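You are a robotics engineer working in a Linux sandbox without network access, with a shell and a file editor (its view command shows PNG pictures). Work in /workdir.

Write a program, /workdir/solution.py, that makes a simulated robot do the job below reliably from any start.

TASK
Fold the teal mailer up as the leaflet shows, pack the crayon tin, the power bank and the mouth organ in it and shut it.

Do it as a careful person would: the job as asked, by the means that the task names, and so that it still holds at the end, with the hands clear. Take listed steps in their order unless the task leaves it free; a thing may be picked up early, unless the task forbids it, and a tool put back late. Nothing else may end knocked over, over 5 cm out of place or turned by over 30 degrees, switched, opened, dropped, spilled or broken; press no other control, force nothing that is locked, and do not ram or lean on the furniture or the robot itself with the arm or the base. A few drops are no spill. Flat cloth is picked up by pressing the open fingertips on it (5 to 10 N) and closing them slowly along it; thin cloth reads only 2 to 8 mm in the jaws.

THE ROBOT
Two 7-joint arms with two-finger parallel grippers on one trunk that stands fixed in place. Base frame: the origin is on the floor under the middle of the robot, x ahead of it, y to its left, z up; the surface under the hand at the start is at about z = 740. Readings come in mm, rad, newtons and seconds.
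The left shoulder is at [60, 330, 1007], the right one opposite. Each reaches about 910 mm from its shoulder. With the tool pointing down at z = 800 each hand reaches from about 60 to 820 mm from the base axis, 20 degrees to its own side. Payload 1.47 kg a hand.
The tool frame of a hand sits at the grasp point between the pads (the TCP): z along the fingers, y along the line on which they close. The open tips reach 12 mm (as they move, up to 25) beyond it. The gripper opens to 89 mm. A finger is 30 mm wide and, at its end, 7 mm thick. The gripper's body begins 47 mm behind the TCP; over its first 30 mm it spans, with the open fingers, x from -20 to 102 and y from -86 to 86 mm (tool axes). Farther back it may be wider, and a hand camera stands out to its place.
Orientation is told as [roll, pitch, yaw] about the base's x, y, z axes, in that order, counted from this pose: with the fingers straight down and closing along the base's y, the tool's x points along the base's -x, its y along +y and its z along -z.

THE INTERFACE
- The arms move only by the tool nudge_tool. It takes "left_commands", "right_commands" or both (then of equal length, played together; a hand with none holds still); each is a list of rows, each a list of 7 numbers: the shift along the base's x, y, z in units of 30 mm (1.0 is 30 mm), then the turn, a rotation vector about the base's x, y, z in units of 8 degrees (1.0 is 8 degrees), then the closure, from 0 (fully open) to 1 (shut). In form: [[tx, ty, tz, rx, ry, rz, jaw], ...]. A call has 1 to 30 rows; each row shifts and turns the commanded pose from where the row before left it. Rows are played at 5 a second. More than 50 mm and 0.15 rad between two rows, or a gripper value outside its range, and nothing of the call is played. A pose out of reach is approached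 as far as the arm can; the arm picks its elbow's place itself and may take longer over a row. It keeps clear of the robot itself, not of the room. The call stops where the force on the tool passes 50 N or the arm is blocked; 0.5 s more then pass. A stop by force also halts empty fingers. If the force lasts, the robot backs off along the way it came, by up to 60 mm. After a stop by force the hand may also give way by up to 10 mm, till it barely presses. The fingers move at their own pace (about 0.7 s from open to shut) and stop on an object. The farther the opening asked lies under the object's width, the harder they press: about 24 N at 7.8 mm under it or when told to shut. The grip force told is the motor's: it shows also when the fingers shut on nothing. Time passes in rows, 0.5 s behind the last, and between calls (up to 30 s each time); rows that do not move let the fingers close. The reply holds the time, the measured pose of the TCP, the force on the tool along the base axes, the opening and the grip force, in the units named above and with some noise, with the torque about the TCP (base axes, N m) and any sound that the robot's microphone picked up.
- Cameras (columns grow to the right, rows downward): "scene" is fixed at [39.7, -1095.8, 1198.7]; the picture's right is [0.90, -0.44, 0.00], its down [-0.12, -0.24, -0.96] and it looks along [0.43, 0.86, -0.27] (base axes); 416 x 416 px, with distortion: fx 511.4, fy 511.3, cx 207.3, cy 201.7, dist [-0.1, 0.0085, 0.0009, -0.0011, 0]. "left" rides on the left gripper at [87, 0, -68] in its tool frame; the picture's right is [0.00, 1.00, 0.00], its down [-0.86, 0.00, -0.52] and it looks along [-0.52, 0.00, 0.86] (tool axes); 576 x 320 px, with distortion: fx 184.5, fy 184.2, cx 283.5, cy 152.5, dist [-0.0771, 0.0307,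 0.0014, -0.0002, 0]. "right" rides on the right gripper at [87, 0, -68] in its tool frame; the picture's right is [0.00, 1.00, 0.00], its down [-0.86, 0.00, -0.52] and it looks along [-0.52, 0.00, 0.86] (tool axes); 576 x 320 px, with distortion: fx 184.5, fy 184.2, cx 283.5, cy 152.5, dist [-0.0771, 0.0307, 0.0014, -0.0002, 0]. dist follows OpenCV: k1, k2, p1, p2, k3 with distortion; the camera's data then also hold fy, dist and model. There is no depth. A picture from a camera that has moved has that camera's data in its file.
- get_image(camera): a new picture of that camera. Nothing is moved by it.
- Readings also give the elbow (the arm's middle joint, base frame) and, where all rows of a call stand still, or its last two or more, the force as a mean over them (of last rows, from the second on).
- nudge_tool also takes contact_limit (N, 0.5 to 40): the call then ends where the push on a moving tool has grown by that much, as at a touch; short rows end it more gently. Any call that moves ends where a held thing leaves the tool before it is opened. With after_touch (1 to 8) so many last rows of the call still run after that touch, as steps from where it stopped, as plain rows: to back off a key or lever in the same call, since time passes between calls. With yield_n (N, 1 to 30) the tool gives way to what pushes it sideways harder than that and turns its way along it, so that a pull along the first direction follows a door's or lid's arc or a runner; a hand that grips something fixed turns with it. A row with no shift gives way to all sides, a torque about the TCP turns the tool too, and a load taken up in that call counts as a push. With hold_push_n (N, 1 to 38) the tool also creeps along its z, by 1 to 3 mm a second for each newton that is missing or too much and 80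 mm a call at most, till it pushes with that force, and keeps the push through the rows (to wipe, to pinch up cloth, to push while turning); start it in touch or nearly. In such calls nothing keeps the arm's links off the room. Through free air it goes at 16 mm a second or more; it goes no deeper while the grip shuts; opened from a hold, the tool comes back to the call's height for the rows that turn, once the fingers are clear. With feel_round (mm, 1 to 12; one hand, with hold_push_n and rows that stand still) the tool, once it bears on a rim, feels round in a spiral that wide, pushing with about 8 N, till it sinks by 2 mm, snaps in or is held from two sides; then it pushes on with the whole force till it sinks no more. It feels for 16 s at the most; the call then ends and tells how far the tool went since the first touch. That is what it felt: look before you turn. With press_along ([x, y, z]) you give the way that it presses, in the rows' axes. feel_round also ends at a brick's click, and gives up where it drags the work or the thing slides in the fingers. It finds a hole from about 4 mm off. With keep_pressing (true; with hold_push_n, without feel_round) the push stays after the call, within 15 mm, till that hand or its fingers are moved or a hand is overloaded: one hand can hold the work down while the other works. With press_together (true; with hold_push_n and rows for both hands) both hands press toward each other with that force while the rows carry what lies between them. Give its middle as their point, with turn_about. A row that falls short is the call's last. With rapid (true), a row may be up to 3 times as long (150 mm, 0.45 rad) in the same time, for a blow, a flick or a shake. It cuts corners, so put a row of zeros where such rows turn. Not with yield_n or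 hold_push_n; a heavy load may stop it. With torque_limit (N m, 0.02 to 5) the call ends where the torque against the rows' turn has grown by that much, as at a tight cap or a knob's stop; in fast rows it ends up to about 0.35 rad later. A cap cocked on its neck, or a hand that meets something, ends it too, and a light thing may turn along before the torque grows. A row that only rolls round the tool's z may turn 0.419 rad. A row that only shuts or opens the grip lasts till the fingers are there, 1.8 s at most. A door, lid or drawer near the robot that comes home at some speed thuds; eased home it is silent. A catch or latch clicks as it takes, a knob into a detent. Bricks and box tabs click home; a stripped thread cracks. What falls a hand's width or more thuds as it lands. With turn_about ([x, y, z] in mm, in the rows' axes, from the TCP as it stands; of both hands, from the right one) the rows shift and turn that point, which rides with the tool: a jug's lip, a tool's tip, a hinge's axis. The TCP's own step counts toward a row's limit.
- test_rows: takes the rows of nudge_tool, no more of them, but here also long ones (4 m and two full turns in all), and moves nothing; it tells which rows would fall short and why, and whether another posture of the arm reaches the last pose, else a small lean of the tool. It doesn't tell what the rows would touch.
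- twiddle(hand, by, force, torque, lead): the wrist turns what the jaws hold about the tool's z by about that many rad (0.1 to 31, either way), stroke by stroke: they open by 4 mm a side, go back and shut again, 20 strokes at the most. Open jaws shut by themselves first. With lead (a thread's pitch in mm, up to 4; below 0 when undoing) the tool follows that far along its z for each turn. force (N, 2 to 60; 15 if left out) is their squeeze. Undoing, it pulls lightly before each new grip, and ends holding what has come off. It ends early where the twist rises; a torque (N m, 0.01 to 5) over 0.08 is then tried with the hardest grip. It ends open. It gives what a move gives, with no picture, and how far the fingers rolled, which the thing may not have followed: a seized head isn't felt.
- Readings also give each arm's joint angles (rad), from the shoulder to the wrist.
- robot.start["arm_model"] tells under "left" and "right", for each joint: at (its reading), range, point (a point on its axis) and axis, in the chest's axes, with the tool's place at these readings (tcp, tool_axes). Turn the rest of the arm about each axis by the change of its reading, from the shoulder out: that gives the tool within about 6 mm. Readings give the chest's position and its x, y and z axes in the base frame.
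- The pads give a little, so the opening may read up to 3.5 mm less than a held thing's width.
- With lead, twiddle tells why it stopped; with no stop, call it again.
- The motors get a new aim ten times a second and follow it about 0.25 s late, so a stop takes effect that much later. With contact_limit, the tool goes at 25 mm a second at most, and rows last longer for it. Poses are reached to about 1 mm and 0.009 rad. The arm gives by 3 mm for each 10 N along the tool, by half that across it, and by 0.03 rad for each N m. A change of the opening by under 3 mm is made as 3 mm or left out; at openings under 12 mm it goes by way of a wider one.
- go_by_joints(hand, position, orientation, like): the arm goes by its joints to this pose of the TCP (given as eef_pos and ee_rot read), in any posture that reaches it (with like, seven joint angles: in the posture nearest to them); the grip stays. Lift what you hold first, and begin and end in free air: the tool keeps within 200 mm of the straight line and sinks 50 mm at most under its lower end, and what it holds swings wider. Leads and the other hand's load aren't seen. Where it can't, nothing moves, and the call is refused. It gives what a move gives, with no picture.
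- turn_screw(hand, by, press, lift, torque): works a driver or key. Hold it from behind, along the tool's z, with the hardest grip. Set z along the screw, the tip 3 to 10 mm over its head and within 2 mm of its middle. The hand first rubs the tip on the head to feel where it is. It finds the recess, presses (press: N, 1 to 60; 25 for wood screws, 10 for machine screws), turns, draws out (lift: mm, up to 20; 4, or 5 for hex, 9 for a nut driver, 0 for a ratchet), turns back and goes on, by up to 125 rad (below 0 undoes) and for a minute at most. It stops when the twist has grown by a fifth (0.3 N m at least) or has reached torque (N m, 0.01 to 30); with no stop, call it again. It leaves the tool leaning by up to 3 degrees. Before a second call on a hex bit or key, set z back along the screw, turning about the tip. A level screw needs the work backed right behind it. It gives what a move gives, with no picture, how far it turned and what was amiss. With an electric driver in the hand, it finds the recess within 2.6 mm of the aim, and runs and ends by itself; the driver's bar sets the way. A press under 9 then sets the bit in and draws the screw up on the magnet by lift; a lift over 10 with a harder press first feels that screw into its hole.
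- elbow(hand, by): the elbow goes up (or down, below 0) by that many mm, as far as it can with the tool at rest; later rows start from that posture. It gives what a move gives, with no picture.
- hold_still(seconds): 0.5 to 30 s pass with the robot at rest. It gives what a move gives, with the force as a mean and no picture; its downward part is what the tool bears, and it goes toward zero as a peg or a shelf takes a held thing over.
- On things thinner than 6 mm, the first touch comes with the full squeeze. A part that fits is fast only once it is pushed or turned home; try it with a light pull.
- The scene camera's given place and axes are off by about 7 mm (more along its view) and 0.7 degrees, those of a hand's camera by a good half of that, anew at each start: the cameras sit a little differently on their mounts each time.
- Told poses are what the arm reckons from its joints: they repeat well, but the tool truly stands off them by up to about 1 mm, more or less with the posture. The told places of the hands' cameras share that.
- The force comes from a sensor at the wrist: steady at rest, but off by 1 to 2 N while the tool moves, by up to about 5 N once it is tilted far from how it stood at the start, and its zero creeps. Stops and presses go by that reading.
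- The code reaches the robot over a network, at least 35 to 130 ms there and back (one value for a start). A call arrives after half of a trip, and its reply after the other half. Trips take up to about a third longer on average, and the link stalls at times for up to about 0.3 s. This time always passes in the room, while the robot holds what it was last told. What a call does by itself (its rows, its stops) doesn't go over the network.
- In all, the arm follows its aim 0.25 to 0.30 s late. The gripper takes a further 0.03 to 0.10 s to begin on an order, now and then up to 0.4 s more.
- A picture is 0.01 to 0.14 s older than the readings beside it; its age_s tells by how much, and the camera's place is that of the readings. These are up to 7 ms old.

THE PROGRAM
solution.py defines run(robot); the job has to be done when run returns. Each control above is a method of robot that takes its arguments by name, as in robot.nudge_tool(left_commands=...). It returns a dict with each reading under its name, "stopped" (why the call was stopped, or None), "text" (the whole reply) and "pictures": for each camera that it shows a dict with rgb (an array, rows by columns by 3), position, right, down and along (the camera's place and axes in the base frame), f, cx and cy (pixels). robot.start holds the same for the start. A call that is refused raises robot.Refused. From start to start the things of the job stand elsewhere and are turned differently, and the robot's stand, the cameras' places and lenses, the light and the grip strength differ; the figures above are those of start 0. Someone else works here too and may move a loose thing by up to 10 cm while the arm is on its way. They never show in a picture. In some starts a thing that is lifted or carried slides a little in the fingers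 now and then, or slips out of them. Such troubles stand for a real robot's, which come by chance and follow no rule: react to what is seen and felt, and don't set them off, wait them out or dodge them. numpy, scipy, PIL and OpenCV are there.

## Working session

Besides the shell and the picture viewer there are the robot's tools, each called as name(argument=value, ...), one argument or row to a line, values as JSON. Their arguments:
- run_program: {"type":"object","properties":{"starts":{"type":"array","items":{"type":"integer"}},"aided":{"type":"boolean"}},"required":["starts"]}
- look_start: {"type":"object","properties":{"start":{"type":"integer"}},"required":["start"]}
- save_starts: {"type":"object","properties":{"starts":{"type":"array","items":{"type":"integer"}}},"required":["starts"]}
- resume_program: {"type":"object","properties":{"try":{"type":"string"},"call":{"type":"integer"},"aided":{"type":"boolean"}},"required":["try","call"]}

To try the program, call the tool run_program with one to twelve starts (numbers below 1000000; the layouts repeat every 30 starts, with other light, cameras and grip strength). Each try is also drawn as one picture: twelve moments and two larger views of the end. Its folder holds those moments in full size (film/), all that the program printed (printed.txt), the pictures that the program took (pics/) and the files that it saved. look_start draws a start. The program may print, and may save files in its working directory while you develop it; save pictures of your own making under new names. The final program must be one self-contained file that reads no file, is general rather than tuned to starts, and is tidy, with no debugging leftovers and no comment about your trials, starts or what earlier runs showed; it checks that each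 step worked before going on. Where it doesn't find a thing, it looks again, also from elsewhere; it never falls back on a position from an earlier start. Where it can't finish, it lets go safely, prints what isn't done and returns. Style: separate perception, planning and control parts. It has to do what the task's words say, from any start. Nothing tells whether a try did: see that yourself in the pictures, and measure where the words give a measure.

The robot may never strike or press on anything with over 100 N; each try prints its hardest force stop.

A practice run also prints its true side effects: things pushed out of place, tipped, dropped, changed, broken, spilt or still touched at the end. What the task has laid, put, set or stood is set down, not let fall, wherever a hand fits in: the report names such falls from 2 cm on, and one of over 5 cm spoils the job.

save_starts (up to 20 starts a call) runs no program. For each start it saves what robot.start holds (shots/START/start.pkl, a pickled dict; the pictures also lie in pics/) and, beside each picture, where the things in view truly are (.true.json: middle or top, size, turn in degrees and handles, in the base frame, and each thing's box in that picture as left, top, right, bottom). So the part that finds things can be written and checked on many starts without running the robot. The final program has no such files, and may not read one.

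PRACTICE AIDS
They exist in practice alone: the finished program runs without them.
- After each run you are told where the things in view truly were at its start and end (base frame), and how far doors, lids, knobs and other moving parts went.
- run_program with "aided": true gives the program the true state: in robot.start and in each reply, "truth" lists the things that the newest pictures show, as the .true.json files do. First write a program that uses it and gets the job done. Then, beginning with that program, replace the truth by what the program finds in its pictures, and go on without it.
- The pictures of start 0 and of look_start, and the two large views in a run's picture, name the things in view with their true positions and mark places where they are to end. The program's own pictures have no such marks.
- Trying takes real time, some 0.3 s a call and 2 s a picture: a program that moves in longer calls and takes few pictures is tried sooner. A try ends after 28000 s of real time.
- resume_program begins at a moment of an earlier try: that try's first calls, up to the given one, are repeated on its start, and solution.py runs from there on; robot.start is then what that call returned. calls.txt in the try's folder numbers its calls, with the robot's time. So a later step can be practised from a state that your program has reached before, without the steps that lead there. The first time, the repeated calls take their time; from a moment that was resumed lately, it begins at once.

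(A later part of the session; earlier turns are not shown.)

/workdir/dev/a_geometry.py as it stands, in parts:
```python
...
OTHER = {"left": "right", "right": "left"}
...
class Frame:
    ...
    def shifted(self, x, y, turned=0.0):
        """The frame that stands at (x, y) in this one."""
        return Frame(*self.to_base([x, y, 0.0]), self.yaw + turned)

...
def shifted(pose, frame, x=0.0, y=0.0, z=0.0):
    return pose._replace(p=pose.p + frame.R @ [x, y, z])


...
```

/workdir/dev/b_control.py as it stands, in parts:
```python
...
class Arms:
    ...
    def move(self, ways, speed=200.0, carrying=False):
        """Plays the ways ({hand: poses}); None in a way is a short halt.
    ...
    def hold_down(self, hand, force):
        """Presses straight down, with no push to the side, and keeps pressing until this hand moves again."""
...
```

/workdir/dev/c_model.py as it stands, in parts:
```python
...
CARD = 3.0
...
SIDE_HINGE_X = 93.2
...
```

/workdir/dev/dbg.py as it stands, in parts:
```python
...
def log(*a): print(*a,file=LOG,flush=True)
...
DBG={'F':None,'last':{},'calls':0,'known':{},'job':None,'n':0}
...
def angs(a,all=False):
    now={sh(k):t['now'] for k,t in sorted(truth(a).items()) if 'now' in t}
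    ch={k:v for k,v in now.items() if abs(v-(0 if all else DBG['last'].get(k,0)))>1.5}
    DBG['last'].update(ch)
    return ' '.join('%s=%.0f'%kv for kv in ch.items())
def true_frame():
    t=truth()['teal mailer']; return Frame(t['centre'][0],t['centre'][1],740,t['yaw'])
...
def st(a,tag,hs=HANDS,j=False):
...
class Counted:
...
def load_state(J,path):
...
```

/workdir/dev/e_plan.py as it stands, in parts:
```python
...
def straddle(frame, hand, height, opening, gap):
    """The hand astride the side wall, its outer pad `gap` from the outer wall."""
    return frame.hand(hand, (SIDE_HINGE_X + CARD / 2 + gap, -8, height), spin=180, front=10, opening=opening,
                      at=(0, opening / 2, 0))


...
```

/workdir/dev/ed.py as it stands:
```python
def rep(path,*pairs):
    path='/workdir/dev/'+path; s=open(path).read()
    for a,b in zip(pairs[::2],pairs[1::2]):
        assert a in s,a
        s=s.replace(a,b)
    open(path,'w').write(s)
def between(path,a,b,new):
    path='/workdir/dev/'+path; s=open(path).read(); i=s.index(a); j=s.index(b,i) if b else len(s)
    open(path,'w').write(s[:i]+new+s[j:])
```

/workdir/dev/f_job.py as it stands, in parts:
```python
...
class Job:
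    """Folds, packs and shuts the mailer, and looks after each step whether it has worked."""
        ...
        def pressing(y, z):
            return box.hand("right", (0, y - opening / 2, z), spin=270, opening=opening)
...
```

```bash
cd /workdir; cat dev/d_eyes.py | cut -c1-175
```

```text
# ====================================================================================== perception

WOOD = np.array([0.60, 0.48, 0.37], np.float32)


def table_grid(xs, ys, height):
    """Points over the table, in rows of equal x."""
    return np.stack([*np.meshgrid(xs, ys, indexing="ij"), np.full((len(xs), len(ys)), TABLE_HEIGHT + height)], -1)


def unit(vectors):
    return vectors / np.maximum(np.linalg.norm(vectors, axis=-1, keepdims=True), 1e-9)


class View:
    """One picture with its camera. Its colours are balanced on the table's wood."""

    def __init__(self, picture, mount):
        self.picture, self.hand = picture, picture["hand"]
        self.seat(mount)
        self.rgb = np.asarray(picture["rgb"], np.float32) / 255
        self.clear = 1 - self.outline_of(self._hand_parts(picture["pose"]), margin=3).astype(np.float32)
        self.clear[[0, 1, -2, -1]] = self.clear[:, [0, 1, -2, -1]] = 0
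        pixels = self.project(table_grid(sweep(450, 780), sweep(-560, 560), 0))
        colours = self.sample(self.rgb, pixels)[self.sees(pixels)]
        colours = colours[colours[:, 0] > 0.85 * colours[:, 1]]
        if len(colours) > 50:
            self.rgb *= WOOD / np.median(colours, axis=0)
        red, green, blue = cv2.split(cv2.GaussianBlur(self.rgb, (0, 0), 0.6))
        self.tealness = (green + blue) / 2 - red
        self.teal = (self.tealness > 0.015 + 0.12 * ((green + blue) / 2 + red)).astype(np.float32)
        self.pink = ((red + blue) / 2 - green > 0.02 + 0.12 * red).astype(np.float32)
        self.yellow = ((green - blue > 0.02 + 0.42 * green) & (red > 0.35)).astype(np.float32)

    def seat(self, mount):
        """Sets the camera where it was told to be, corrected by a shift and a turn in its own axes."""
        axes = np.array([self.picture[name] for name in ("right", "down", "along")], float)
        self.position = self.picture["position"] + mount[:3] @ axes
        self.axes = Rotation.from_rotvec(mount[3:], degrees=True).as_matrix() @ axes

    @staticmethod
    def _hand_parts(pose):
        gap, tip = pose.opening / 2, tip_length(pose.opening)
        finger = [(gap, tip), (gap + 7, tip), (gap + 16, tip - 36), (gap - 1, tip - 42)]
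        knuckle = [(gap + 19, tip - 32), (gap + 2, tip - 32), (gap / 2, -55), (gap / 3 + 50, -62), (gap + 29, tip - 52)]
        parts = [[(x, s * y, z) for x in (-16, 16) for y, z in part] for s in (1, -1) for part in (finger, knuckle)]
        parts.append([(x, y, z) for x in (-20, 24) for y in np.linspace(-52, 52, 9) for z in (-46, -70)])
        return [pose.p + np.array(part, float) @ pose.R.T for part in parts]

    def project(self, points):
        local = (points - self.position) @ self.axes.T
        x, y = (np.clip(local[..., i] / np.maximum(local[..., 2], 1.0), -2.5, 2.5) for i in (0, 1))
        k1, k2, p1, p2, k3 = self.picture["dist"]
        r2 = x * x + y * y
        gain = 1 + r2 * (k1 + r2 * (k2 + r2 * k3))
        u = x * gain + 2 * p1 * x * y + p2 * (r2 + 2 * x * x)
        v = y * gain + 2 * p2 * x * y + p1 * (r2 + 2 * y * y)
        return np.stack([self.picture["f"] * u + self.picture["cx"], self.picture["fy"] * v + self.picture["cy"]], -1)

    @staticmethod
    def sample(image, pixels):
        flat = pixels.reshape(-1, 2).astype(np.float32)
        rows = np.pad(flat, ((0, 512 - len(flat) % 512), (0, 0))).reshape(-1, 512, 2)
        values = cv2.remap(image, rows, None, cv2.INTER_LINEAR).reshape(-1, *image.shape[2:])
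        return values[:len(flat)].reshape(*pixels.shape[:-1], *image.shape[2:])

    def sees(self, pixels):
        return self.sample(self.clear, pixels) > 0.99

    def outline_of(self, bodies, margin=0):
        """A mask of where convex bodies, each given by points, appear."""
        mask = np.zeros(self.picture["rgb"].shape[:2], np.uint8)
        for body in bodies:
            cv2.fillConvexPoly(mask, cv2.convexHull(np.round(self.project(body) * 16).astype(np.int32)), 1, shift=4)
        return cv2.dilate(mask, np.ones((2 * margin + 1,) * 2, np.uint8))

    def steepest_fall(self, image, pixels, normals, reach):
        """How far along each normal the image falls most steeply, how steeply, and whether all that is in sight."""
        offsets = np.arange(-reach - 1.5, reach + 1.6, 0.5)
        lines = pixels[:, None] + offsets[:, None] * normals[:, None]
        values = self.sample(image, lines)
        falls = values[:, :-4] - values[:, 4:]
        best = 1 + (falls * (1 - 0.3 * (offsets[2:-2] / reach) ** 2))[:, 1:-1].argmax(1)
        before, at, after = (falls[np.arange(len(best)), best + k] for k in (-1, 0, 1))
        peak = np.clip((after - before) / np.maximum(2 * at - before - after, 1e-6) / 2, -1, 1)
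        return offsets[2:-2][best] + 0.5 * peak, at, self.sees(lines).all(1)


class MailerShape:
    """Points round the outlines of all panels, which follow the mailer's place and its creases."""

    def __init__(self):
        rims = [along_outline(panel.outline, 7.0) for panel in PANELS.values()]
        self.panel = np.concatenate([np.full(len(points), i) for i, (points, _) in enumerate(rims)])
        self.flat, normals = (np.pad(np.concatenate(part), ((0, 0), (0, 1))) for part in zip(*rims))
        self.ahead = self.flat + np.cross(normals, [0.0, 0.0, 1.0])
        self.solids = [np.array([(*point, z) for point in [*panel.outline, *points[::3]] for z in (0.0, CARD)])
                       for panel, (points, _) in zip(PANELS.values(), rims)]

    @staticmethod
    def placed(frame, folds, panel, flat):
        R, t = (np.array(part) for part in zip(*panel_motions(folds).values()))
        return frame.to_base(np.einsum("nij,nj->ni", R[panel], flat) + t[panel])

    def bodies(self, frame, folds):
        return [frame.to_base(solid @ R.T + t) for solid, (R, t) in zip(self.solids, panel_motions(folds).values())]

    def contour(self, view, frame, folds):
        """The points on the mailer's contour in a view: panels, flat places, pixels and outward normals."""
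        lower, upper = (self.placed(frame, folds, self.panel, self.flat + [0, 0, z]) for z in (0, CARD))
        face = (((upper - lower) * (view.position - lower)).sum(1) > 0)[:, None] * [0, 0, CARD]
        pixels, ahead = (view.project(self.placed(frame, folds, self.panel, flat + face))
                         for flat in (self.flat, self.ahead))
        covered = view.outline_of(self.bodies(frame, folds)).astype(np.float32)
        parts = []
        for sign in (1, -1):
            normals = sign * unit(ahead - pixels)[:, ::-1] * [1, -1]
            beyond = pixels[:, None] + np.array([2.5, 4.0, 5.5])[:, None] * normals[:, None]
            keep = (view.sample(covered, beyond).max(1) < 0.3) & view.sees(pixels)
            parts.append([part[keep] for part in (self.panel, self.flat + face, pixels, normals)])
        return [np.concatenate(part) for part in zip(*parts)]


class Eyes:
    """Finds the table, the mailer and the things in the pictures of the hands' cameras."""

    MOUNT_SPREAD = np.array([3.0, 3.0, 6.0, 0.4, 0.4, 0.4])
    CELL = 3.0

    def __init__(self):
        self.shape = MailerShape()
        self.mounts = {hand: np.zeros(6) for hand in HANDS}
        self.table = self.free_depth = None

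    def views(self, pictures):
        return [View(picture, self.mounts[picture["hand"]]) for picture in pictures]

    # ------------------------------------------------------------------------------------ mailer

    def find_blank(self, pictures):
        """The flat blank's frame, or None. Its known outline also shows how the cameras sit on their mounts."""
        views, cell = self.views(pictures), 5.0
        xs, ys = np.arange(0, 1200, cell), np.arange(-700, 700, cell)
        teal, seen = 0.0, 1e-3
        for view in views:
            pixels = view.project(table_grid(xs, ys, CARD))
            teal, seen = teal + view.sample(view.teal, pixels) * view.sees(pixels), seen + view.sees(pixels)
        best, half = (-np.inf,), 62
        for yaw in range(0, 360, 4):
            template = np.zeros((2 * half + 1,) * 2, np.float32)
            for body in self.shape.bodies(Frame(0, 0, 0, yaw), {}):
                cv2.fillConvexPoly(template, cv2.convexHull(np.round(body[:, 1::-1] / cell + half).astype(np.int32)), 1)
            template = 2 * template - cv2.dilate(template, np.ones((13, 13)))
            scores = cv2.matchTemplate((teal / seen).astype(np.float32), template, cv2.TM_CCORR)
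            i, j = np.unravel_index(scores.argmax(), scores.shape)
            best = max(best, (scores[i, j], xs[i + half], ys[j + half], yaw))
        frame, _, agreement = self._fit(views, Frame(best[1], best[2], TABLE_HEIGHT, wrap(best[3])), {}, (), True)
        return frame if agreement > 0.5 else None

    def measure_mailer(self, pictures, frame, folds, creases):
        """The mailer's frame and folds, from what they are expected to be; None if it is not to be seen."""
        views = self.views(pictures)
        for reach in (16.0, 120.0):
            place, angles = self._search_place(views, frame, folds, reach), dict(folds)
            for _ in range(2):
                for crease in creases:
                    angles.update(self._search_fold(views, place, angles, crease, folds))
                place, angles, agreement = self._fit(views, place, angles, creases)
            if agreement > 0.6:
                return place, angles
        return None

    def mailer_in_place(self, pictures, frame, folds):
        """Whether the mailer's contour is, to within a few millimetres, where it is expected."""
        right = wrong = 0
        for view in self.views(pictures):
            panel, flat, pixels, normals = self.shape.contour(view, frame, folds)
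            distances = np.linalg.norm(self.shape.placed(frame, folds, panel, flat) - view.position, axis=1)
            step = normals * (1.5 + 6 * view.picture["f"] / distances)[:, None]
            inside, outside = (view.sample(view.teal, pixels + k * step) > 0.5 for k in (-1, 1))
            usable = view.sees(pixels - step) & view.sees(pixels + step)
            hidden = ~inside & (view.sample(view.rgb, pixels - step).max(1) < 0.2)
            right += (usable & inside & ~outside).sum()
            wrong += (usable & ~hidden & (outside | ~inside)).sum()
        self.debug = right, wrong
        return wrong <= 0.3 * right

    def _search_place(self, views, frame, folds, reach):
        """The place within `reach` at which the contour has the most teal inside and the least outside."""
        shifts = np.linspace(-reach, reach, 2 * int(np.sqrt(reach) * 1.2) + 1)
        turns = np.linspace(-1, 1, len(shifts) // 2 * 2 - 1) * (3 + reach / 4)
        scores = np.zeros((len(turns), len(shifts), len(shifts)))
        offsets = table_grid(shifts, shifts, -TABLE_HEIGHT)[:, :, None]
        for view in views:
            panel, flat, _, normals = (part[::3] for part in self.shape.contour(view, frame, folds))
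            teal = cv2.GaussianBlur(view.teal, (0, 0), 2.0)
            for k, angle in enumerate(turns):
                pixels = view.project(self.shape.placed(frame.shifted(0, 0, angle), folds, panel, flat) + offsets)
                scores[k] += (view.sample(teal, pixels - 3 * normals) - view.sample(teal, pixels + 3 * normals)).sum(-1)
        k, i, j = np.unravel_index(scores.argmax(), scores.shape)
        return Frame(*(frame.origin + offsets[i, j, 0]), frame.yaw + turns[k])

    def _search_fold(self, views, frame, folds, crease, expected):
        """The state of one crease that explains the teal in the pictures best; where it cannot be seen, as expected.

        With an outer wall go the few shapes that the rest of its side flap can take.
        """
        if crease.endswith("outer"):
            names = [crease.replace("outer", part) for part in ("outer", "top", "inner")]
            states = [(outer, *shape) for outer in range(0, 79, 6) for shape in ((8, 0), (33, 25), (55, 57))]
            choices = [dict(zip(names, state)) for state in [(0, 0, 0), (UPRIGHT,) * 3, *states]]
        else:
            most = 96 if crease in ("lid", "front", "back") else 125
            choices = [{crease: angle} for angle in expected[crease] + 6.0 * np.arange(-25, 26) if -75 < angle < most]
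        costs = np.array([sum(abs(angle - expected[name]) for name, angle in choice.items()) for choice in choices], float)
        for view in views:
            misses = (1 - 2 * view.teal) * view.clear
            for k, choice in enumerate(choices):
                costs[k] += cv2.sumElems(misses * view.outline_of(self.shape.bodies(frame, {**folds, **choice})))[0]
        return choices[costs.argmin()]

    def _fit(self, views, frame, folds, creases, calibrate=False):
        """Fits the mailer's contour to the edges of the teal. Also tells the share of the contour that agrees."""
        def unpack(values):
            if calibrate:
                self.mounts = dict(zip(HANDS, values[-12:].reshape(2, 6)))
                for view in views:
                    view.seat(self.mounts[view.hand])
            return frame.shifted(*values[:3]), {**folds, **dict(zip(creases, values[4:]))}

        def misfit(values):
            place, angles = unpack(values)
            errors = [((view.project(self.shape.placed(place, angles, panel, flat)) - edges) * normals).sum(1) + values[3]
                      for view, panel, flat, edges, normals in matches]
            return np.concatenate([*errors, (values - prior) / spread])

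        prior = np.r_[0.0, 0.0, 0.0, 0.0, [folds[crease] for crease in creases], np.zeros(12 * calibrate)]
        spread = np.r_[50, 50, 20, 0.3, np.full(len(creases), 10.0), np.tile(self.MOUNT_SPREAD, 2 * calibrate)]
        leeway = np.r_[30, 30, 10, 2, np.full(len(creases), 12.0), np.tile(5 * self.MOUNT_SPREAD, 2 * calibrate)]
        values, count = prior, 0
        for reach in (10, 6, 3, 3) if calibrate else (6, 3):
            matches, count = [], 0
            for view in views:
                panel, flat, pixels, normals = self.shape.contour(view, *unpack(values))
                offsets, falls, in_sight = view.steepest_fall(view.tealness, pixels, normals, reach)
                edges = pixels + offsets[:, None] * normals
                good = in_sight & (falls > 0.05) & (view.sample(view.teal, edges - 1.5 * normals) > 0.3)
                matches.append((view, panel[good], flat[good], edges[good], normals[good]))
                count += in_sight.sum()
            values = least_squares(misfit, values, bounds=(prior - leeway, prior + leeway), loss="cauchy",
                                   f_scale=reach / 4, max_nfev=12).x
        return *unpack(values), (abs(misfit(values)[:-len(values)]) < 1.5).sum() / max(count, 30)

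    # ------------------------------------------------------------------------------------- table

    def find_table(self, pictures, blank):
        """The frame on the table's near edge, and a function that tells how far back the table is free at each x."""
        views = self.views(pictures)
        xs, rises, rows = np.arange(200.0, 520.0), [], []
        for view in views:
            ys = np.clip(view.position[1], -300, 300) + sweep(-250, 250)
            pixels = view.project(table_grid(xs, ys, 0))
            usable = view.sees(pixels) & (view.sample(cv2.dilate(view.teal, np.ones((5, 5))), pixels) == 0)
            red = np.where(usable, view.sample(view.rgb, pixels)[..., 0], np.nan)
            if view.position[0] > 480:
                rises.append(np.nan_to_num(red[6:] - red[:-6]).T)
                rows.append(ys)
        rises, ys, xs = np.concatenate(rises), np.concatenate(rows), xs[3:-3]
        near = abs(xs - xs[rises.sum(0).argmax()]) < 12
        weights = np.maximum(rises[:, near] - 0.6 * rises[:, near].max(1, keepdims=True), 0)
        good = rises[:, near].max(1) > 0.08
        edges = weights[good] @ xs[near] / weights[good].sum(1)
        edge, slope = least_squares(lambda line: line[0] + line[1] * ys[good] - edges, [np.median(edges), 0.0],
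                                    loss="cauchy").x
        self.table = Frame(edge, 0.0, TABLE_HEIGHT, -90 - np.degrees(np.arctan(slope)))
        self.free_depth = self._free_depth(views, self.table, blank)
        return self.table, self.free_depth

    def _free_depth(self, views, table, blank):
        """The table is free as far back as some view shows wood, or the blank, on it."""
        across, back = sweep(-500, 500, 5), sweep(330, 640, 5)
        points = table.to_base(table_grid(across, back, -TABLE_HEIGHT))
        seen, free = np.zeros((2, len(across), len(back)), bool)
        for view in views:
            pixels = view.project(points)
            red, _, blue = np.moveaxis(view.sample(view.rgb, pixels), -1, 0)
            on_blank = view.sample(view.outline_of(self.shape.bodies(blank, {}), margin=3), pixels) > 0
            seen |= view.sees(pixels)
            free |= view.sees(pixels) & ((blue < 0.69 * red) | on_blank)
        taken = cv2.morphologyEx((seen & ~free).astype(np.uint8), cv2.MORPH_OPEN, np.ones((7, 13), np.uint8))
        taken = cv2.dilate(taken, np.ones((13, 1), np.uint8))
        depths = np.where(taken.any(1), back[taken.argmax(1)], back[-1])
        return lambda x: np.interp(x, across, depths)

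    # ------------------------------------------------------------------------------------ things

    def find_thing(self, thing, pictures, mailer, folds):
        """The frame of a thing that lies on the table, its X along the thing, or None."""
        points = table_grid(np.arange(self.table.origin[0] - 40, 960, self.CELL), np.arange(-700, 700, self.CELL), 0)
        across, back, _ = np.moveaxis(self.table.to_local(points), -1, 0)
        on_table = (back > 10) & (back < self.free_depth(across) - 10)
        return self._find(thing, self.views(pictures), points, on_table, self.shape.bodies(mailer, folds))

    def find_near(self, thing, pictures, foot, reach):
        """The frame of a thing whose underside is level with the point `foot` and within `reach` of it, or None."""
        steps = np.arange(-reach - 70, reach + 70, self.CELL)
        points = foot + table_grid(steps, steps, -TABLE_HEIGHT)
        return self._find(thing, self.views(pictures), points, np.linalg.norm(points - foot, axis=-1) < reach, [])

    def _find(self, thing, views, feet, allowed, screens):
        """Searches a grid of places for the thing's top face; `screens` are bodies that may hide it."""
        points = feet + [0, 0, thing.height]
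        slopes, likeness, weight = 0.0, 0.0, 1e-3
        for view in views:
            pixels = view.project(points)
            hidden = view.sample(view.outline_of(screens, margin=2), pixels) > 0
            usable = cv2.erode((view.sees(pixels) & ~hidden).astype(np.uint8), np.ones((3, 3)))
            usable = usable * (300 / np.linalg.norm(points - view.position, axis=-1)) ** 3
            colours = view.sample(view.rgb, pixels)
            along_x, along_y = (cv2.Sobel(colours, -1, *order) / 4 for order in ((0, 1), (1, 0)))
            tensor = np.stack([(a * b).mean(-1) for a, b in ((along_x, along_x), (along_x, along_y), (along_y, along_y))])
            slopes = slopes + usable * tensor / (tensor[0] + tensor[2] + 0.012)
            likeness = likeness + usable * view.sample(self._likeness(view, thing), pixels)
            weight = weight + usable
        slopes, likeness = (slopes / weight).astype(np.float32), (likeness / weight).astype(np.float32)
        yaws = np.arange(0, 180, 6)
        scores = np.array([self._rectangle_scores(slopes, likeness, *np.divide(thing.top, self.CELL), yaw) for yaw in yaws])
        scores[:, ~allowed | (weight < 0.1)] = -1
        for _ in range(4):
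            k, i, j = np.unravel_index(scores.argmax(), scores.shape)
            frame, strength = self._fit_thing(views, thing, Frame(*feet[i, j], yaws[k]))
            self.debug = scores[k, i, j], strength
            if strength > 0.16 and scores[k, i, j] > (0.55 if thing.colour else 0.15):
                return frame
            scores[:, np.linalg.norm(feet - feet[i, j], axis=-1) < 40] = -1
        return None

    @staticmethod
    def _likeness(view, thing):
        others = [getattr(view, colour) for colour in ("teal", "pink", "yellow") if colour != thing.colour]
        return (getattr(view, thing.colour) if thing.colour else 0.0) - np.max(others, axis=0)

    @staticmethod
    def _rectangle_scores(slopes, likeness, length, width, yaw):
        """For each cell, how much a rectangle centred there has edges on all its sides and the right colour within."""
        u, v = (table_grid(*[np.arange(-22, 23)] * 2, 0) @ turn("z", yaw)).transpose(2, 0, 1)[:2]

        def mean_over(image, region):
            return cv2.filter2D(image, -1, (region / region.sum()).astype(np.float32))
        ends = slopes[0] * cos(yaw) ** 2 + slopes[1] * sin(2 * yaw) + slopes[2] * sin(yaw) ** 2
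        sides = slopes[0] + slopes[2] - ends
        edges = [mean_over(ends - sides / 2, (abs(u - s * length / 2) < 1) & (abs(v) < width / 2)) for s in (1, -1)]
        edges += [mean_over(sides - ends / 2, (abs(v - s * width / 2) < 1) & (abs(u) < length / 2)) for s in (1, -1)]
        return (np.mean(np.sqrt(np.maximum(edges, 0)), axis=0) ** 2
                + mean_over(likeness, (abs(u) < length / 2) & (abs(v) < width / 2)))

    @staticmethod
    def _fit_thing(views, thing, frame):
        """Fits a box with its foot at `frame` to the edges in the views. Also tells how strong these are."""
        half = np.array([thing.length, thing.width]) / 2
        rim, normals = (np.pad(part, ((0, 0), (0, 1)))
                        for part in along_outline(half * [(1, 1), (-1, 1), (-1, -1), (1, -1)], 4.0))

        def strengths(places):
            total, count = 0.0, 1e-3
            for view in views:
                facing = ((frame.to_local(view.position) - rim) * normals).sum(1) > 40
                points = np.r_[rim * [*np.divide(thing.top, 2 * half), 0] + [0, 0, thing.height], rim[facing]]
                ahead = points + np.cross(np.r_[normals, normals[facing]], [0, 0, 1])
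                step = unit(view.project(frame.to_base(ahead)) - view.project(frame.to_base(points)))[:, ::-1] * [1, -1]
                pixels = view.project(np.array([place.to_base(points) for place in places]))
                change = np.linalg.norm(view.sample(view.rgb, pixels + step) - view.sample(view.rgb, pixels - step), axis=-1)
                weights = view.sees(view.project(frame.to_base(points))) / np.sum((view.position - frame.origin) ** 2)
                total, count = total + (change / (change + 0.25) * view.sees(pixels)) @ weights, count + weights.sum()
            return total / count * np.ones(len(places))

        for size in (2.0, 1.0, 0.4):
            steps = size * np.arange(-3, 4)
            places = [frame.shifted(x, y, angle) for x in steps for y in steps for angle in steps]
            found = strengths(places)
            frame = places[found.argmax()]
        return frame, found.max()
```

```bash
cd /workdir; sed -n '1,200p' dev/e_plan.py | cut -c1-175; head -30 runs/039_start2/log.txt | cut -c1-170
```

```text
# ======================================================================================== planning

CAMERA_EDGE = (FINGER_HALF_WIDTH, 0.0, 0.0)
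FAR_EDGE = (-FINGER_HALF_WIDTH, 0.0, 0.0)
SKIM = 0.3
WING_GRIP = 60.0
ROLL_OPENING = 36.0
FRONT_OVERHANGS = 83.0
SIDES_OVERHANG = 20.0
PACKING_Y = 4.0
WORK_HALF_WIDTH = 365.0
BLANK_MIDDLE = (0.0, 58.0, 0.0)

Stroke = namedtuple("Stroke", "pin angle hand spot normal")


class TurningPlanner:
    """Brings the flat blank round in strokes: one fingertip pins it while the other swings it about that pin.

    Places are complex numbers in the table's frame: real to the right, imaginary back from the near edge.
    """

    STEP, STEPS, BEAM, DEPTH = 8.0, 11, 50, 8
    REACH, SHOULDER = 685.0, (60.0, 330.0)
    HALF_PINS = np.array([78 + 44j, 78 - 44j, 76 - 106j, 76 + 108j, 68 + 217j, 146 + 42j, 146 - 42j,
                          212 + 37j, 212 - 37j, 48 + 275j])
    HALF_SPOTS = np.array([205 - 51.6j, 205 + 51.6j, 141 - 85j, 141 + 85j, 65 - 120.5j, 138 + 189j, 78 + 256j,
                           40 + 289.5j])
    HALF_NORMALS = np.array([-1j, 1j, 1, 1, -1j, 1, 1, 1j])
    PINS, SPOTS, NORMALS = (np.r_[half, -half.conj()] for half in (HALF_PINS, HALF_SPOTS, HALF_NORMALS))
    RIM = np.concatenate([along_outline(panel.outline, 30.0)[0] @ [1, 1j] for name, panel in PANELS.items()
                          if name.endswith(("ear", "wing", "inner", "tuck", "front"))])

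    def __init__(self, table, free_depth, obstacles):
        """free_depth gives for each x how far back the table is free; obstacles are the frames of loose things."""
        self.table, self.free_depth = table, free_depth
        self.obstacles = [complex(*table.place_of(frame)[:2]) for frame in obstacles]

    @staticmethod
    def arrived(x, y, yaw, slack=0.0):
        return abs(x) <= 22 + slack and 60 - slack <= y <= 190 + slack and abs(yaw) <= 8.5 + slack / 3

    def _room(self, points):
        room = np.minimum(self.free_depth(points.real) - 12 - points.imag, 480 - abs(points.real))
        for obstacle in self.obstacles:
            room = np.minimum(room, abs(points - obstacle) - 62)
        return room

    def _reaches(self, hand, points):
        across = SIDE[hand] * points.real
        ahead = points.imag + self.table.origin[0] - self.SHOULDER[0]
        return (np.hypot(ahead, across - self.SHOULDER[1]) < self.REACH) & (across > -120) & (ahead > 170)

    def _strokes(self, origin, yaw):
        """Yields every possible stroke with the origin and the yaw that it leads to."""
        facing = np.exp(1j * np.radians(yaw))
        pins = (origin + self.PINS * facing)[:, None, None]
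        least_room = min(0.0, self._room(origin + self.RIM * facing).min()) - 1.0
        for sense in (1, -1):
            first = self.STEP - wrap(sense * yaw, self.STEP)
            angles = sense * np.r_[0.0, first + self.STEP * np.arange(self.STEPS)]
            turns = np.exp(1j * np.radians(angles))[None, :, None]

            def swung(points):
                return pins + (origin + np.atleast_1d(points) * facing - pins) * turns
            rim, fingers = swung(self.RIM), swung(self.SPOTS + 18 * self.NORMALS)
            lies_well = ((self._room(rim).min(2) >= least_room) & (rim.imag.min(2) > -105)
                         & (swung(1j * BLANK_MIDDLE[1])[..., 0].imag > 100))
            levers = sense * ((self.SPOTS - self.PINS[:, None]).conj() * -self.NORMALS).imag
            usable = (lies_well[..., None] & (levers[:, None] >= 100) & (pins.imag > 25)
                      & (self._room(fingers) > 35) & (abs(fingers - pins) > 150))
            origins = swung(0j)[..., 0]
            scores = np.array([levers[:, None] * np.logical_and.accumulate(
                usable & self._reaches(hand, fingers) & self._reaches(OTHER[hand], pins)
                & (SIDE[hand] * (fingers - pins).real > 70), axis=1) for hand in HANDS])
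            for p, k in zip(*np.nonzero(scores.max((0, 3)) > 0)):
                if k:
                    h, e = np.unravel_index(scores[:, p, k].argmax(), (2, len(self.SPOTS)))
                    yield (Stroke(self.PINS[p], angles[k], HANDS[h], self.SPOTS[e], self.NORMALS[e]),
                           origins[p, k], wrap(yaw + angles[k]))

    def plan(self, blank):
        """The fewest strokes that bring the blank in front of the robot, or those that get it nearest."""
        def remaining(entry):
            _, origin, yaw = entry
            middle = origin + 1j * BLANK_MIDDLE[1] * np.exp(1j * np.radians(yaw))
            return abs(yaw) / 60 + abs(middle - 175j) / 70

        x, y, yaw = self.table.place_of(blank)
        beam, best = [([], complex(x, y), yaw)], None
        for _ in range(self.DEPTH):
            reached = {}
            for strokes, origin, yaw in beam:
                for stroke, new_origin, new_yaw in self._strokes(origin, yaw):
                    cell = round(new_origin.real / 20), round(new_origin.imag / 20), round(new_yaw / self.STEP)
                    reached.setdefault(cell, (strokes + [stroke], new_origin, new_yaw))
            ranked = sorted(reached.values(), key=remaining)
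            for strokes, origin, yaw in ranked:
                if self.arrived(origin.real, origin.imag, yaw):
                    return strokes
            if ranked and (best is None or remaining(ranked[0]) < remaining(best)):
                best = ranked[0]
            beam = ranked[:self.BEAM]
        return best[0] if best else []


def parking_place(table, thing_frame, blank, others):
    """The nearest free place beside the working space, on the thing's own side."""
    x, y, _ = table.place_of(thing_frame)
    rim = blank.to_base(np.c_[TurningPlanner.RIM.real, TurningPlanner.RIM.imag, 0 * TurningPlanner.RIM.real])
    farthest = min(330.0, 690.0 - table.origin[0])

    def cost(place):
        spot = table.to_base([*place, 0.0])
        crowding = sum(max(0.0, 135 - np.linalg.norm(spot - other.origin)) for other in others)
        crowding += max(0.0, 110 - np.linalg.norm(rim - spot, axis=1).min())
        return 10 * crowding + np.hypot(place[0] - x, place[1] - y)
    return table.shifted(*min(((np.sign(x) * u, v) for u in (410, 435, 460, 485) for v in sweep(75, farthest, 20)),
                              key=cost))


def packing_place(thing, packed):
    """The X for a thing in the box: squarely on what lies there or well clear of it; the narrow one across it all."""
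    xs = [x for x, _, _ in packed] or [0.0]
    if thing.width < 35:
        return np.clip(np.mean(xs), -20, 20)
    return np.clip(xs[-1], -25, 25) if abs(xs[-1]) < 37 else -25 * np.sign(xs[-1])


def upright(table, hand, point, direction, nearest_spin, opening=0.0):
    """The hand pointing down at a point of the base frame, its flat sides facing along `direction` (a base yaw)."""
    spin = nearest_spin + wrap(SIDE[hand] * (table.yaw + 90 - direction) - nearest_spin, 180)
    return Frame(*point, table.yaw).hand(hand, (0, 0, 0), spin=spin, opening=opening)


def upright_posture(spin):
    """Joint angles with the elbow up and the upper arm untwisted, from which all of the work is within range."""
    return np.radians([22.0, 0.0, 0.0, 112.0, 0.0, 70.0, spin - 162.0])


def viewpoint(table, mailer, hand):
    """High beside the mailer, the camera looking across it."""
    x, y, _ = table.to_local(mailer.to_base(BLANK_MIDDLE))
    over = table.shifted(np.clip(x, -120, 120), min(y, 630 - table.origin[0]))
    return over.hand(hand, (130, 0, 240), spin=270, out=15, opening=FULL_OPENING)


def survey_poses(hand):
    """Places from which the hand, turned four ways, sees the whole table."""
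    ahead = Frame(0, 0, TABLE_HEIGHT, -90)
    return [ahead.hand(hand, point, spin=spin, opening=FULL_OPENING)
            for point, spin in (((200, 480, 270), 5), ((260, 560, 270), 90), ((200, 570, 250), 180),
                                ((200, 560, 250), 270))]


def stroke_ways(table, blank, stroke):
    """The pinning hand's pose, and the pushing hand's way from beside the card's edge to the stroke's end."""
    pin = blank.shifted(stroke.pin.real, stroke.pin.imag)
    direction = blank.yaw + np.degrees(np.angle(stroke.normal))
    midway = upright(table, stroke.hand, pin.origin, direction + stroke.angle / 2, 160)

    def pusher(angle, gap):
        arm = stroke.spot + (FINGER_HALF_WIDTH + gap) * stroke.normal - stroke.pin
        point = pin.shifted(0, 0, angle).to_base([arm.real, arm.imag, SKIM + tip_length(0)])
        return Pose(point, turn("z", angle - stroke.angle / 2) @ midway.R, 0.0)
    return (upright(table, OTHER[stroke.hand], pin.origin + [0, 0, 0.5], table.yaw, 270),
            [pusher(0, 10)] + [pusher(angle, 0) for angle in sweep(0, stroke.angle, 3)] + [pusher(stroke.angle, 6)])


def side_flap_push(frame, hand, sense, gap=0.0):
    """The shut hand at the rear edge of its side flap (sense -1) or at the front edge (sense 1)."""
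    return frame.hand(hand, (200, -sense * (52 + FINGER_HALF_WIDTH + gap), SKIM), spin=180)


def front_wall_push(frame, hand, gap):
    return frame.hand(hand, (70, -WALL_HINGE_Y - CARD / 2 - FINGER_HALF_WIDTH - gap, 7), spin=180, out=15)


def wing_grip(frame, hand, lid_hinge, lid_slope, opening=0.0, out=84.0):
    """A hand that lies nearly level with a wing between its fingers; lid_hinge is (Y, Z)."""
    point = (WING_HINGE_X + 10, lid_hinge[0] + WING_GRIP * cos(lid_slope), lid_hinge[1] + WING_GRIP * sin(lid_slope))
    pose = frame.hand(hand, point, spin=180, out=out, front=lid_slope)
    return pose._replace(opening=opening)


def lid_hinge_at(back):
    return WALL_HINGE_Y + WALL * cos(back), CARD / 2 + WALL * sin(back)


def back_wall_way(frame, backs, lid_slopes):
    return [wing_grip(frame, "right", lid_hinge_at(back), slope) for back, slope in zip(backs, lid_slopes)]


def front_wall_way(frame, angles):
    """The shut right hand lifts the front wall from below and folds it over."""
    way = []
    for a in angles:
        point = (62, -WALL_HINGE_Y - 52 * cos(a) - CARD / 2 * sin(a), CARD / 2 * (1 - cos(a)) + 52 * sin(a))
        way.append(frame.hand("right", point, spin=0, front=np.interp(a, [40, 110], [33, 5]), at=FAR_EDGE))
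#3 5s survey_pictu:1175 l(480,199,270) r(480,-200,270) M(640,-35,1)y111 t0 tin(538,-392,748)y100 t0 bank(680,-411,748)y155 t0 organ(484,223,749)y-56 t0 
#6 9s survey_pictu:1175 l(560,261,270) r(561,-260,269) 
#9 13s survey_pictu:1175 l(569,200,250) r(569,-200,251) 
#12 17s survey_pictu:1175 l(560,200,250) r(560,-200,249) 
TABLE 384.4 -89.92 foot 535 -2,0,3 5,2,1
SEE crayon tin 2,0,0 1.30 0.35
SEE power bank 1,-1,0 1.50 0.27
SEE mouth organ 0,-1,0 0.63 0.42
==== #14 lay the blank out at the table's edge 
#15 27s pick:1232 l(295,51,92) r(-204,139,239) M(-1,-1,1)y-1 t0 
SEE mouth organ 0,-2,1 0.68 0.41
#17 30s pick:1240 l(297,51,34) o49 
#18 31s pick:touc l(296,51,6) o49 
#19 32s pick:1244 l(296,51,4) o27 
#20 34s pick:1246 l(296,51,28) o27 organ(483,222,774)y-55 t0 
#21 36s clear_space:1281 l(472,-15,28) o27 organ(479,409,773)y-55 t0 
#22 38s set_down:touc l(472,-14,4) o27 organ(479,410,749)y-55 t0  STOP stopped in row 6 (left hand): the force on the tool changed by as much
#23 39s set_down:1266 l(472,-14,4) o37 
#24 41s set_down:1268 l(473,-14,95) o37 
#25 46s look:1191 l(120,11,239) r(-120,106,240) 
SEE 1.0,1.4,0.5
#28 51s swing:1354 l(205,-78,61) r(68,217,60) M(-1,-1,1)y-0 t0 
INPLACE True 128 0
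#31 52s swing:1355 r(67,217,9) l(206,-77,7) 
#32 53s swing:1356 r(69,216,3) F(0,0,3) l(205,-77,0) M(-1,-1,2)y-0 t0 
#34 62s swing:1357 r(69,216,3) F(-1,1,6) l(385,161,-0) M(196,34,2)y53 t0 
#35 63s swing:1358 r(68,218,39) l(383,160,41) 
#36 66s look:1191 l(31,-68,239) r(-32,185,239) M(-7,7,2)y-2 t0 
SEE 1.4,-0.1,-0.2
#39 71s swing:1354 l(-78,45,60) r(165,188,61) M(-1,0,2)y0 t0 
```

```bash
cd /workdir; for s in 0 1 4; do grep -E "====.*roll|roll_flap" runs/039_start$s/log.txt | head -3 | cut -c1-120; done; grep -E "====.*roll|roll_flap" runs/039_start6/log.txt | cut -c1-120; grep -n "Panel(\|^[A-Z_, ]* = " dev/c_model.py | cut -c1-190; grep -n -A22 "def hand" dev/a_*.py; grep -h "finger_force" -m1 runs/039_start0/calls.txt | head -2; sed -n '208,211p' runs/039_start0/calls.txt | cut -c1-200
```

```text
==== #173 roll the right side wall over and lock it bW=82 fW=86 LbE=91 LfE=90 Lid=-41 RbE=90 RfE=89
#203 443s roll_flap:1539 r(206,-8,53) o36 RoW=49 RWt=11
#204 448s roll_flap:1540 r(79,-8,68) o36 RiW=10 RoW=90 RWt=84
==== #180 roll the right side wall over and lock it bW=84 fW=84 LbE=90 LfE=89 Lid=-39 RbE=91 RfE=89
#210 479s roll_flap:1539 r(206,-9,54) o36 RoW=49
#211 484s roll_flap:1540 r(79,-8,67) o36 RiW=11 RoW=90 RWt=84
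==== #214 roll the right side wall over and lock it bW=83 fW=84 LbE=90 LfE=91 Lid=-41 RbE=89 RfE=91
#245 562s roll_flap:1539 r(206,-9,54) o36 RoW=49 RWt=12
#246 567s roll_flap:1540 r(80,-8,67) o36 RiW=10 RoW=90 RWt=85
==== #179 roll the right side wall over and lock it bW=84 fW=85 LbE=88 LfE=89 Lid=-41 RbE=90 RfE=92
#210 473s roll_flap:1539 r(206,-8,54) o36 RoW=49 RWt=12
#211 478s roll_flap:1540 r(79,-8,68) o36 RiW=11 RoW=90 RWt=84
==== #229 roll the left side wall over and lock it bW=89 fW=91 LbE=88 LfE=89 Lid=-42 RbE=90 RfE=90 RiW=86 RoW=90 RWt=94
#250 559s roll_flap:1539 l(-207,-8,54) o36 LoW=49 LWt=12
#251 564s roll_flap:1540 l(-79,-8,67) F(0,-1,2) o36 LiW=10 LoW=90 LWt=86
4:CARD = 3.0
5:WALL_HINGE_Y = 56.5
6:EAR_HINGE_X = 89.9
7:SIDE_HINGE_X = 93.2
8:WING_HINGE_X = 82.0
9:WALL = 65.1
10:LID = 109.6
11:TUCK = 58.3
12:LID_HINGE_Y = 121.6
13:TUCK_HINGE_Y = 231.2
14:BOX_HEIGHT = 68.0
15:UPRIGHT = 90.0
18:THINGS = (Thing("crayon tin", 88.0, 50.0, 16.0, (88.0, 50.0), "yellow"),
31:        "floor": Panel(None, (0, 0), (0, 0), both_sides([(93.2, -56.5), (93.2, 56.5)])),
32:        "front": Panel("floor", (0, -56.5), (0, -1),
34:        "back": Panel("floor", (0, 56.5), (0, 1), both_sides([(89.9, 56.5), (89.9, 121.6)])),
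35:        "lid": Panel("back", (0, 121.6), (0, 1), both_sides([(82, 121.6), (82, 231.2)])),
36:        "tuck": Panel("lid", (0, 231.2), (0, 1),
43:            panels[f"{name} {part}"] = Panel(parent, (s * x, 0), (s, 0), [(s * u, v) for u, v in outline])
53:PANELS = _panels()
81:    def hand(self, hand, point, spin=0.0, out=0.0, front=0.0, opening=0.0, at=(0.0, 0.0, 0.0), side=None):
82-        """The pose that brings the spot `at` of the fingertips (tool axes) to `point`.
83-
84-        All is given as for the right hand and mirrored for the left. With no angles the fingers point down
85-        and close along X, the camera toward the front; `spin` turns the camera inward, `out` then leans
86-        the hand to its own side and `front` to the front.
87-        """
88-        s = side or SIDE[hand]
89-        R = self.R @ turn("x", front) @ turn("y", s * out) @ turn("z", 90 - s * spin) @ TOOL_DOWN
90-        spot = np.array([at[0], s * at[1], at[2] + tip_length(opening)])
91-        return Pose(self.to_base([s * point[0], point[1], point[2]]) - R @ spot, R, opening)
92-
93-
94-def split_attitude(hand, R):
95-    """An attitude as its lean (a rotation vector) and its turn about the vertical, within the wrist's range."""
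96-    axis = np.cross([0.0, 0.0, -1.0], R[:, 2])
97-    size = np.linalg.norm(axis)
98-    lean = axis / size * np.arctan2(size, -R[2, 2]) if size > 1e-9 else np.zeros(3)
99-    level = Rotation.from_rotvec(-lean).as_matrix() @ R @ TOOL_DOWN
100-    middle = -SIDE[hand] * (150.0 + 0.9 * max(0.0, SIDE[hand] * np.degrees(lean[0])))
101-    return lean, middle + wrap(np.degrees(np.arctan2(level[1, 0], level[0, 0])) - middle)
102-
103-
208 453.6 s nudge_tool
209 458.3 s nudge_tool
210 459.7 s nudge_tool
211 464.9 s nudge_tool
```

```bash
cd /workdir; cat > dev/x_lock.py <<'EOF'
import json
CASES={0:('039_start0',173,204,'right'),1:('039_start1',180,211,'right'),4:('039_start4',214,246,'right'),6:('039_start6',229,251,'left')}
def ast(box,hand,z,op,gap,out=0):
    return box.hand(hand,(SIDE_HINGE_X+CARD/2+gap,-8,z),spin=180,front=10,out=out,opening=op,at=(0,op/2,0))
def inner(box,hand,x,z,op,out=0):
    return box.hand(hand,(x,-8,z),spin=180,front=10,out=out,opening=op,at=(0,-op/2,0))
def run(robot):
    name,s,c,hand=CASES[CASE]
    J=DBG['job']=Job(Counted(robot,c)); load_state(J,'/workdir/runs/%s/state%d.pkl'%(name,s))
    a=J.arms; other=OTHER[hand]; a.asked={hand:36.0,other:0.0}; a.pressing[other]=20; a.slack[other][2]=-20/1.7
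    try: exp(J,a,J.mailer,hand,other)
    except Mishap as m: log('MISHAP',m)
    log('END',angs(a,True))
EOF
cat > /tmp/e1.py <<'EOF'
CASE=0
def exp(J,a,box,hand,other):
    a.hold_down(other,30)
    a.move({hand:[straddle(box,hand,56,36,2.3),straddle(box,hand,32,36,2.3),None]},speed=25)
    for x,z in ((68,31),(73,31),(76,32),(78,33),(80,34),(82,35),(84,36),(86,37),(88,38)):
        a.move({hand:[inner(box,hand,x,z,36),None]},speed=15); st(a,'  ',[other])
EOF
./mk dev/x_lock.py /tmp/e1.py
```

```text
(no output)
```

resume_program(
  try="039_start0",
  call=204,
  aided=true,
)

```text
start 0: the program ran to its end; ended at 474 s after 19 calls; force stops 2, the hardest at 50 N; side effects: lost mailer is still touched; lost mailer right inner is still touched; picture: runs/040_start0/film.png
truly, at the start (base frame, mm): teal mailer middle [599.0, 22.0, 741.0], turned -152.0 degrees; crayon tin middle [447.0, -236.0, 748.0], turned 126.0 degrees; teal mailer inside top [601.0, 18.0, 743.0], turned -152.0 degrees; power bank middle [559.0, -299.0, 748.0], turned 149.0 degrees; mouth organ middle [431.0, 405.0, 749.0], turned -43.0 degrees; teal mailer front wall middle [558.0, 100.0, 741.0], turned to 0.0 degrees (shut 90.0, open 0.0); teal mailer right front ear middle [457.0, 46.0, 741.0], turned to -0.0 degrees (shut 90.0, open 0.0); teal mailer left front ear middle [660.0, 153.0, 741.0], turned to -0.0 degrees (shut 90.0, open 0.0); teal mailer right inner wall middle [425.0, -70.0, 741.0], turned to 0.0 degrees (shut 90.0, open 0.0); teal mailer right wall top middle [456.0, -53.0, 741.0], turned to 0.0 degrees (shut 90.0, open 0.0); teal mailer right outer wall middle [488.0, -37.0, 741.0], turned to -0.0 degrees (shut 90.0, open 0.0); teal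 mailer right back ear middle [538.0, -109.0, 741.0], turned to 0.0 degrees (shut 90.0, open 0.0); teal mailer left outer wall middle [711.0, 80.0, 741.0], turned to -0.0 degrees (shut 90.0, open 0.0); teal mailer right lid wing middle [587.0, -184.0, 741.0], turned to 0.0 degrees (shut 90.0, open 0.0); teal mailer left wall top middle [743.0, 97.0, 741.0], turned to 0.0 degrees (shut 90.0, open 0.0); teal mailer left inner wall middle [774.0, 113.0, 741.0], turned to 0.0 degrees (shut 90.0, open 0.0)
truly, at the end (base frame, mm): teal mailer middle [363.0, -36.0, 741.0], turned -86.0 degrees; crayon tin middle [449.0, -410.0, 748.0], turned 125.0 degrees; teal mailer inside top [367.0, -35.0, 743.0], turned -86.0 degrees; power bank middle [586.0, -410.0, 748.0], turned 149.0 degrees; mouth organ middle [431.0, 405.0, 749.0], turned -43.0 degrees; teal mailer right back ear middle [404.0, -123.0, 775.0], turned to 89.3 degrees (shut 90.0, open 0.0); teal mailer right wall top middle [370.0, -126.0, 807.0], turned to 86.8 degrees (shut 90.0, open 0.0); teal mailer right outer wall middle [370.0, -129.0, 774.0], turned to 89.0 degrees (shut 90.0, open 0.0); teal mailer left back ear middle [392.0, 56.0, 775.0], turned to 90.6 degrees (shut 90.0, open 0.0); teal mailer left front ear middle [325.0, 52.0, 773.0], turned to 90.0 degrees (shut 90.0, open 0.0); teal mailer right inner wall middle [369.0, -114.0, 776.0], turned to 78.8 degrees (shut 90.0, open 0.0); teal mailer right front ear middle [338.0, -128.0, 773.0], turned to 89.4 degrees (shut 90.0, open 0.0); teal mailer left outer wall middle [354.0, 90.0, 742.0], turned to 0.0 degrees (shut 90.0, open 0.0); teal mailer right lid wing middle [476.0, -134.0, 842.0], turned to 1.2 degrees (shut 90.0, open 0.0); teal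 mailer back wall middle [423.0, -31.0, 774.0], turned to 83.5 degrees (shut 90.0, open 0.0); teal mailer front wall middle [306.0, -39.0, 774.0], turned to 89.3 degrees (shut 90.0, open 0.0)
truly, parts that move: teal mailer front wall turns from 90 (shut) to 0 (open) degrees: 0 at the start, -6 to 152.1 on the way, 89.3 at the end; teal mailer right front ear turns from 90 (shut) to 0 (open) degrees: -0 at the start, -48.9 to 150.4 on the way, 89.4 at the end; teal mailer left front ear turns from 90 (shut) to 0 (open) degrees: -0 at the start, -48.9 to 151.9 on the way, 90 at the end; teal mailer right inner wall turns from 90 (shut) to 0 (open) degrees: 0 at the start, 0 to 79.8 on the way, 78.8 at the end; teal mailer right wall top turns from 90 (shut) to 0 (open) degrees: 0 at the start, 0 to 96.2 on the way, 86.8 at the end; teal mailer right outer wall turns from 90 (shut) to 0 (open) degrees: -0 at the start, -0 to 90.1 on the way, 89 at the end; teal mailer right back ear turns from 90 (shut) to 0 (open) degrees: 0 at the start, -75.3 to 152.7 on the way, 89.3 at the end; teal mailer left outer wall turns from 90 (shut) to 0 (open) degrees: -0 at the start, -0 to 1.4 on the way, 0 at the end
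```

```bash
cd /workdir; cut -c1-170 runs/040_start0/log.txt
```

```text
#206 450s exp:hold l(-44,-53,6) F(0,-1,29) M(-4,-59,1)y-2 t0 tin(449,-410,748)y125 t0 bank(586,-410,748)y149 t0 organ(431,405,749)y-43 t0 bW=90 fW=89 LbE=91 LfE=90 Lid=-4
#209 455s move:hold l(-44,-52,6) F(-2,-1,28) M(-4,-61,1)y-2 t0 RoW=88 RWt=96
#210 459s exp:1752 r(78,-10,33) F(-2,-6,6) o37 M(-1,-55,1)y1 t0 bW=85 RiW=56
#211 460s exp:1754 r(85,-10,31) F(-2,-9,8) o37 M(-1,-54,1)y2 t0 RiW=62
#211 460s    l(-43,-50,6) F(1,1,29) 
#212 461s exp:1754 r(90,-8,30) F(-5,-7,3) o37 M(0,-54,1)y2 t0 RiW=68 RoW=89 RWt=94
#212 461s    l(-42,-50,6) F(2,2,29) 
#213 463s exp:1754 r(92,-7,30) F(-10,-4,-2) o38 RiW=72 RWt=92
#213 463s    l(-42,-50,6) F(2,2,29) 
#214 464s exp:1754 r(95,-6,33) F(-12,-2,-3) o38 M(0,-54,1)y3 t0 RiW=80 RWt=86
#214 464s    l(-42,-50,6) F(3,2,28) 
#218 469s move:hold l(-41,-50,6) F(-2,0,31) M(7,-53,1)y2 t0 bW=83 RiW=72
#219 470s exp:1754 r(98,-7,34) o36 
#219 470s    l(-41,-50,6) F(-2,0,31) 
#220 471s exp:1754 r(100,-9,34) o36 RiW=76
#220 471s    l(-41,-50,6) F(-2,0,31) 
#221 472s exp:1754 r(102,-8,37) o36 RiW=78
#221 472s    l(-41,-50,6) F(-2,0,31) 
#222 473s exp:1754 r(103,-8,37) F(-5,0,-1) o37 
#222 473s    l(-41,-50,6) F(-2,-1,31) 
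#223 474s exp:1754 r(104,-8,38) F(-9,1,-2) o38 M(8,-53,1)y2 t0 
#223 474s    l(-41,-50,6) F(-2,0,31) 
END bW=84 fW=89 LbE=91 LfE=90 Lid=-41 RbE=89 RfE=89 RiW=79 RoW=89 RWt=87
```

```bash
cd /workdir; python3 - <<'EOF'
exec(open('/workdir/dev/ed.py').read())
rep('dev/x_lock.py',"    try: exp(","    J.mailer=true_frame().shifted(0,1); angs(a)\n    try: exp(")
EOF
./mk dev/x_lock.py /tmp/e1.py
```

```text
Traceback (most recent call last):
  File "<stdin>", line 2, in <module>
  File "<string>", line 2, in rep
FileNotFoundError: [Errno 2] No such file or directory: '/workdir/dev/dev/x_lock.py'
```

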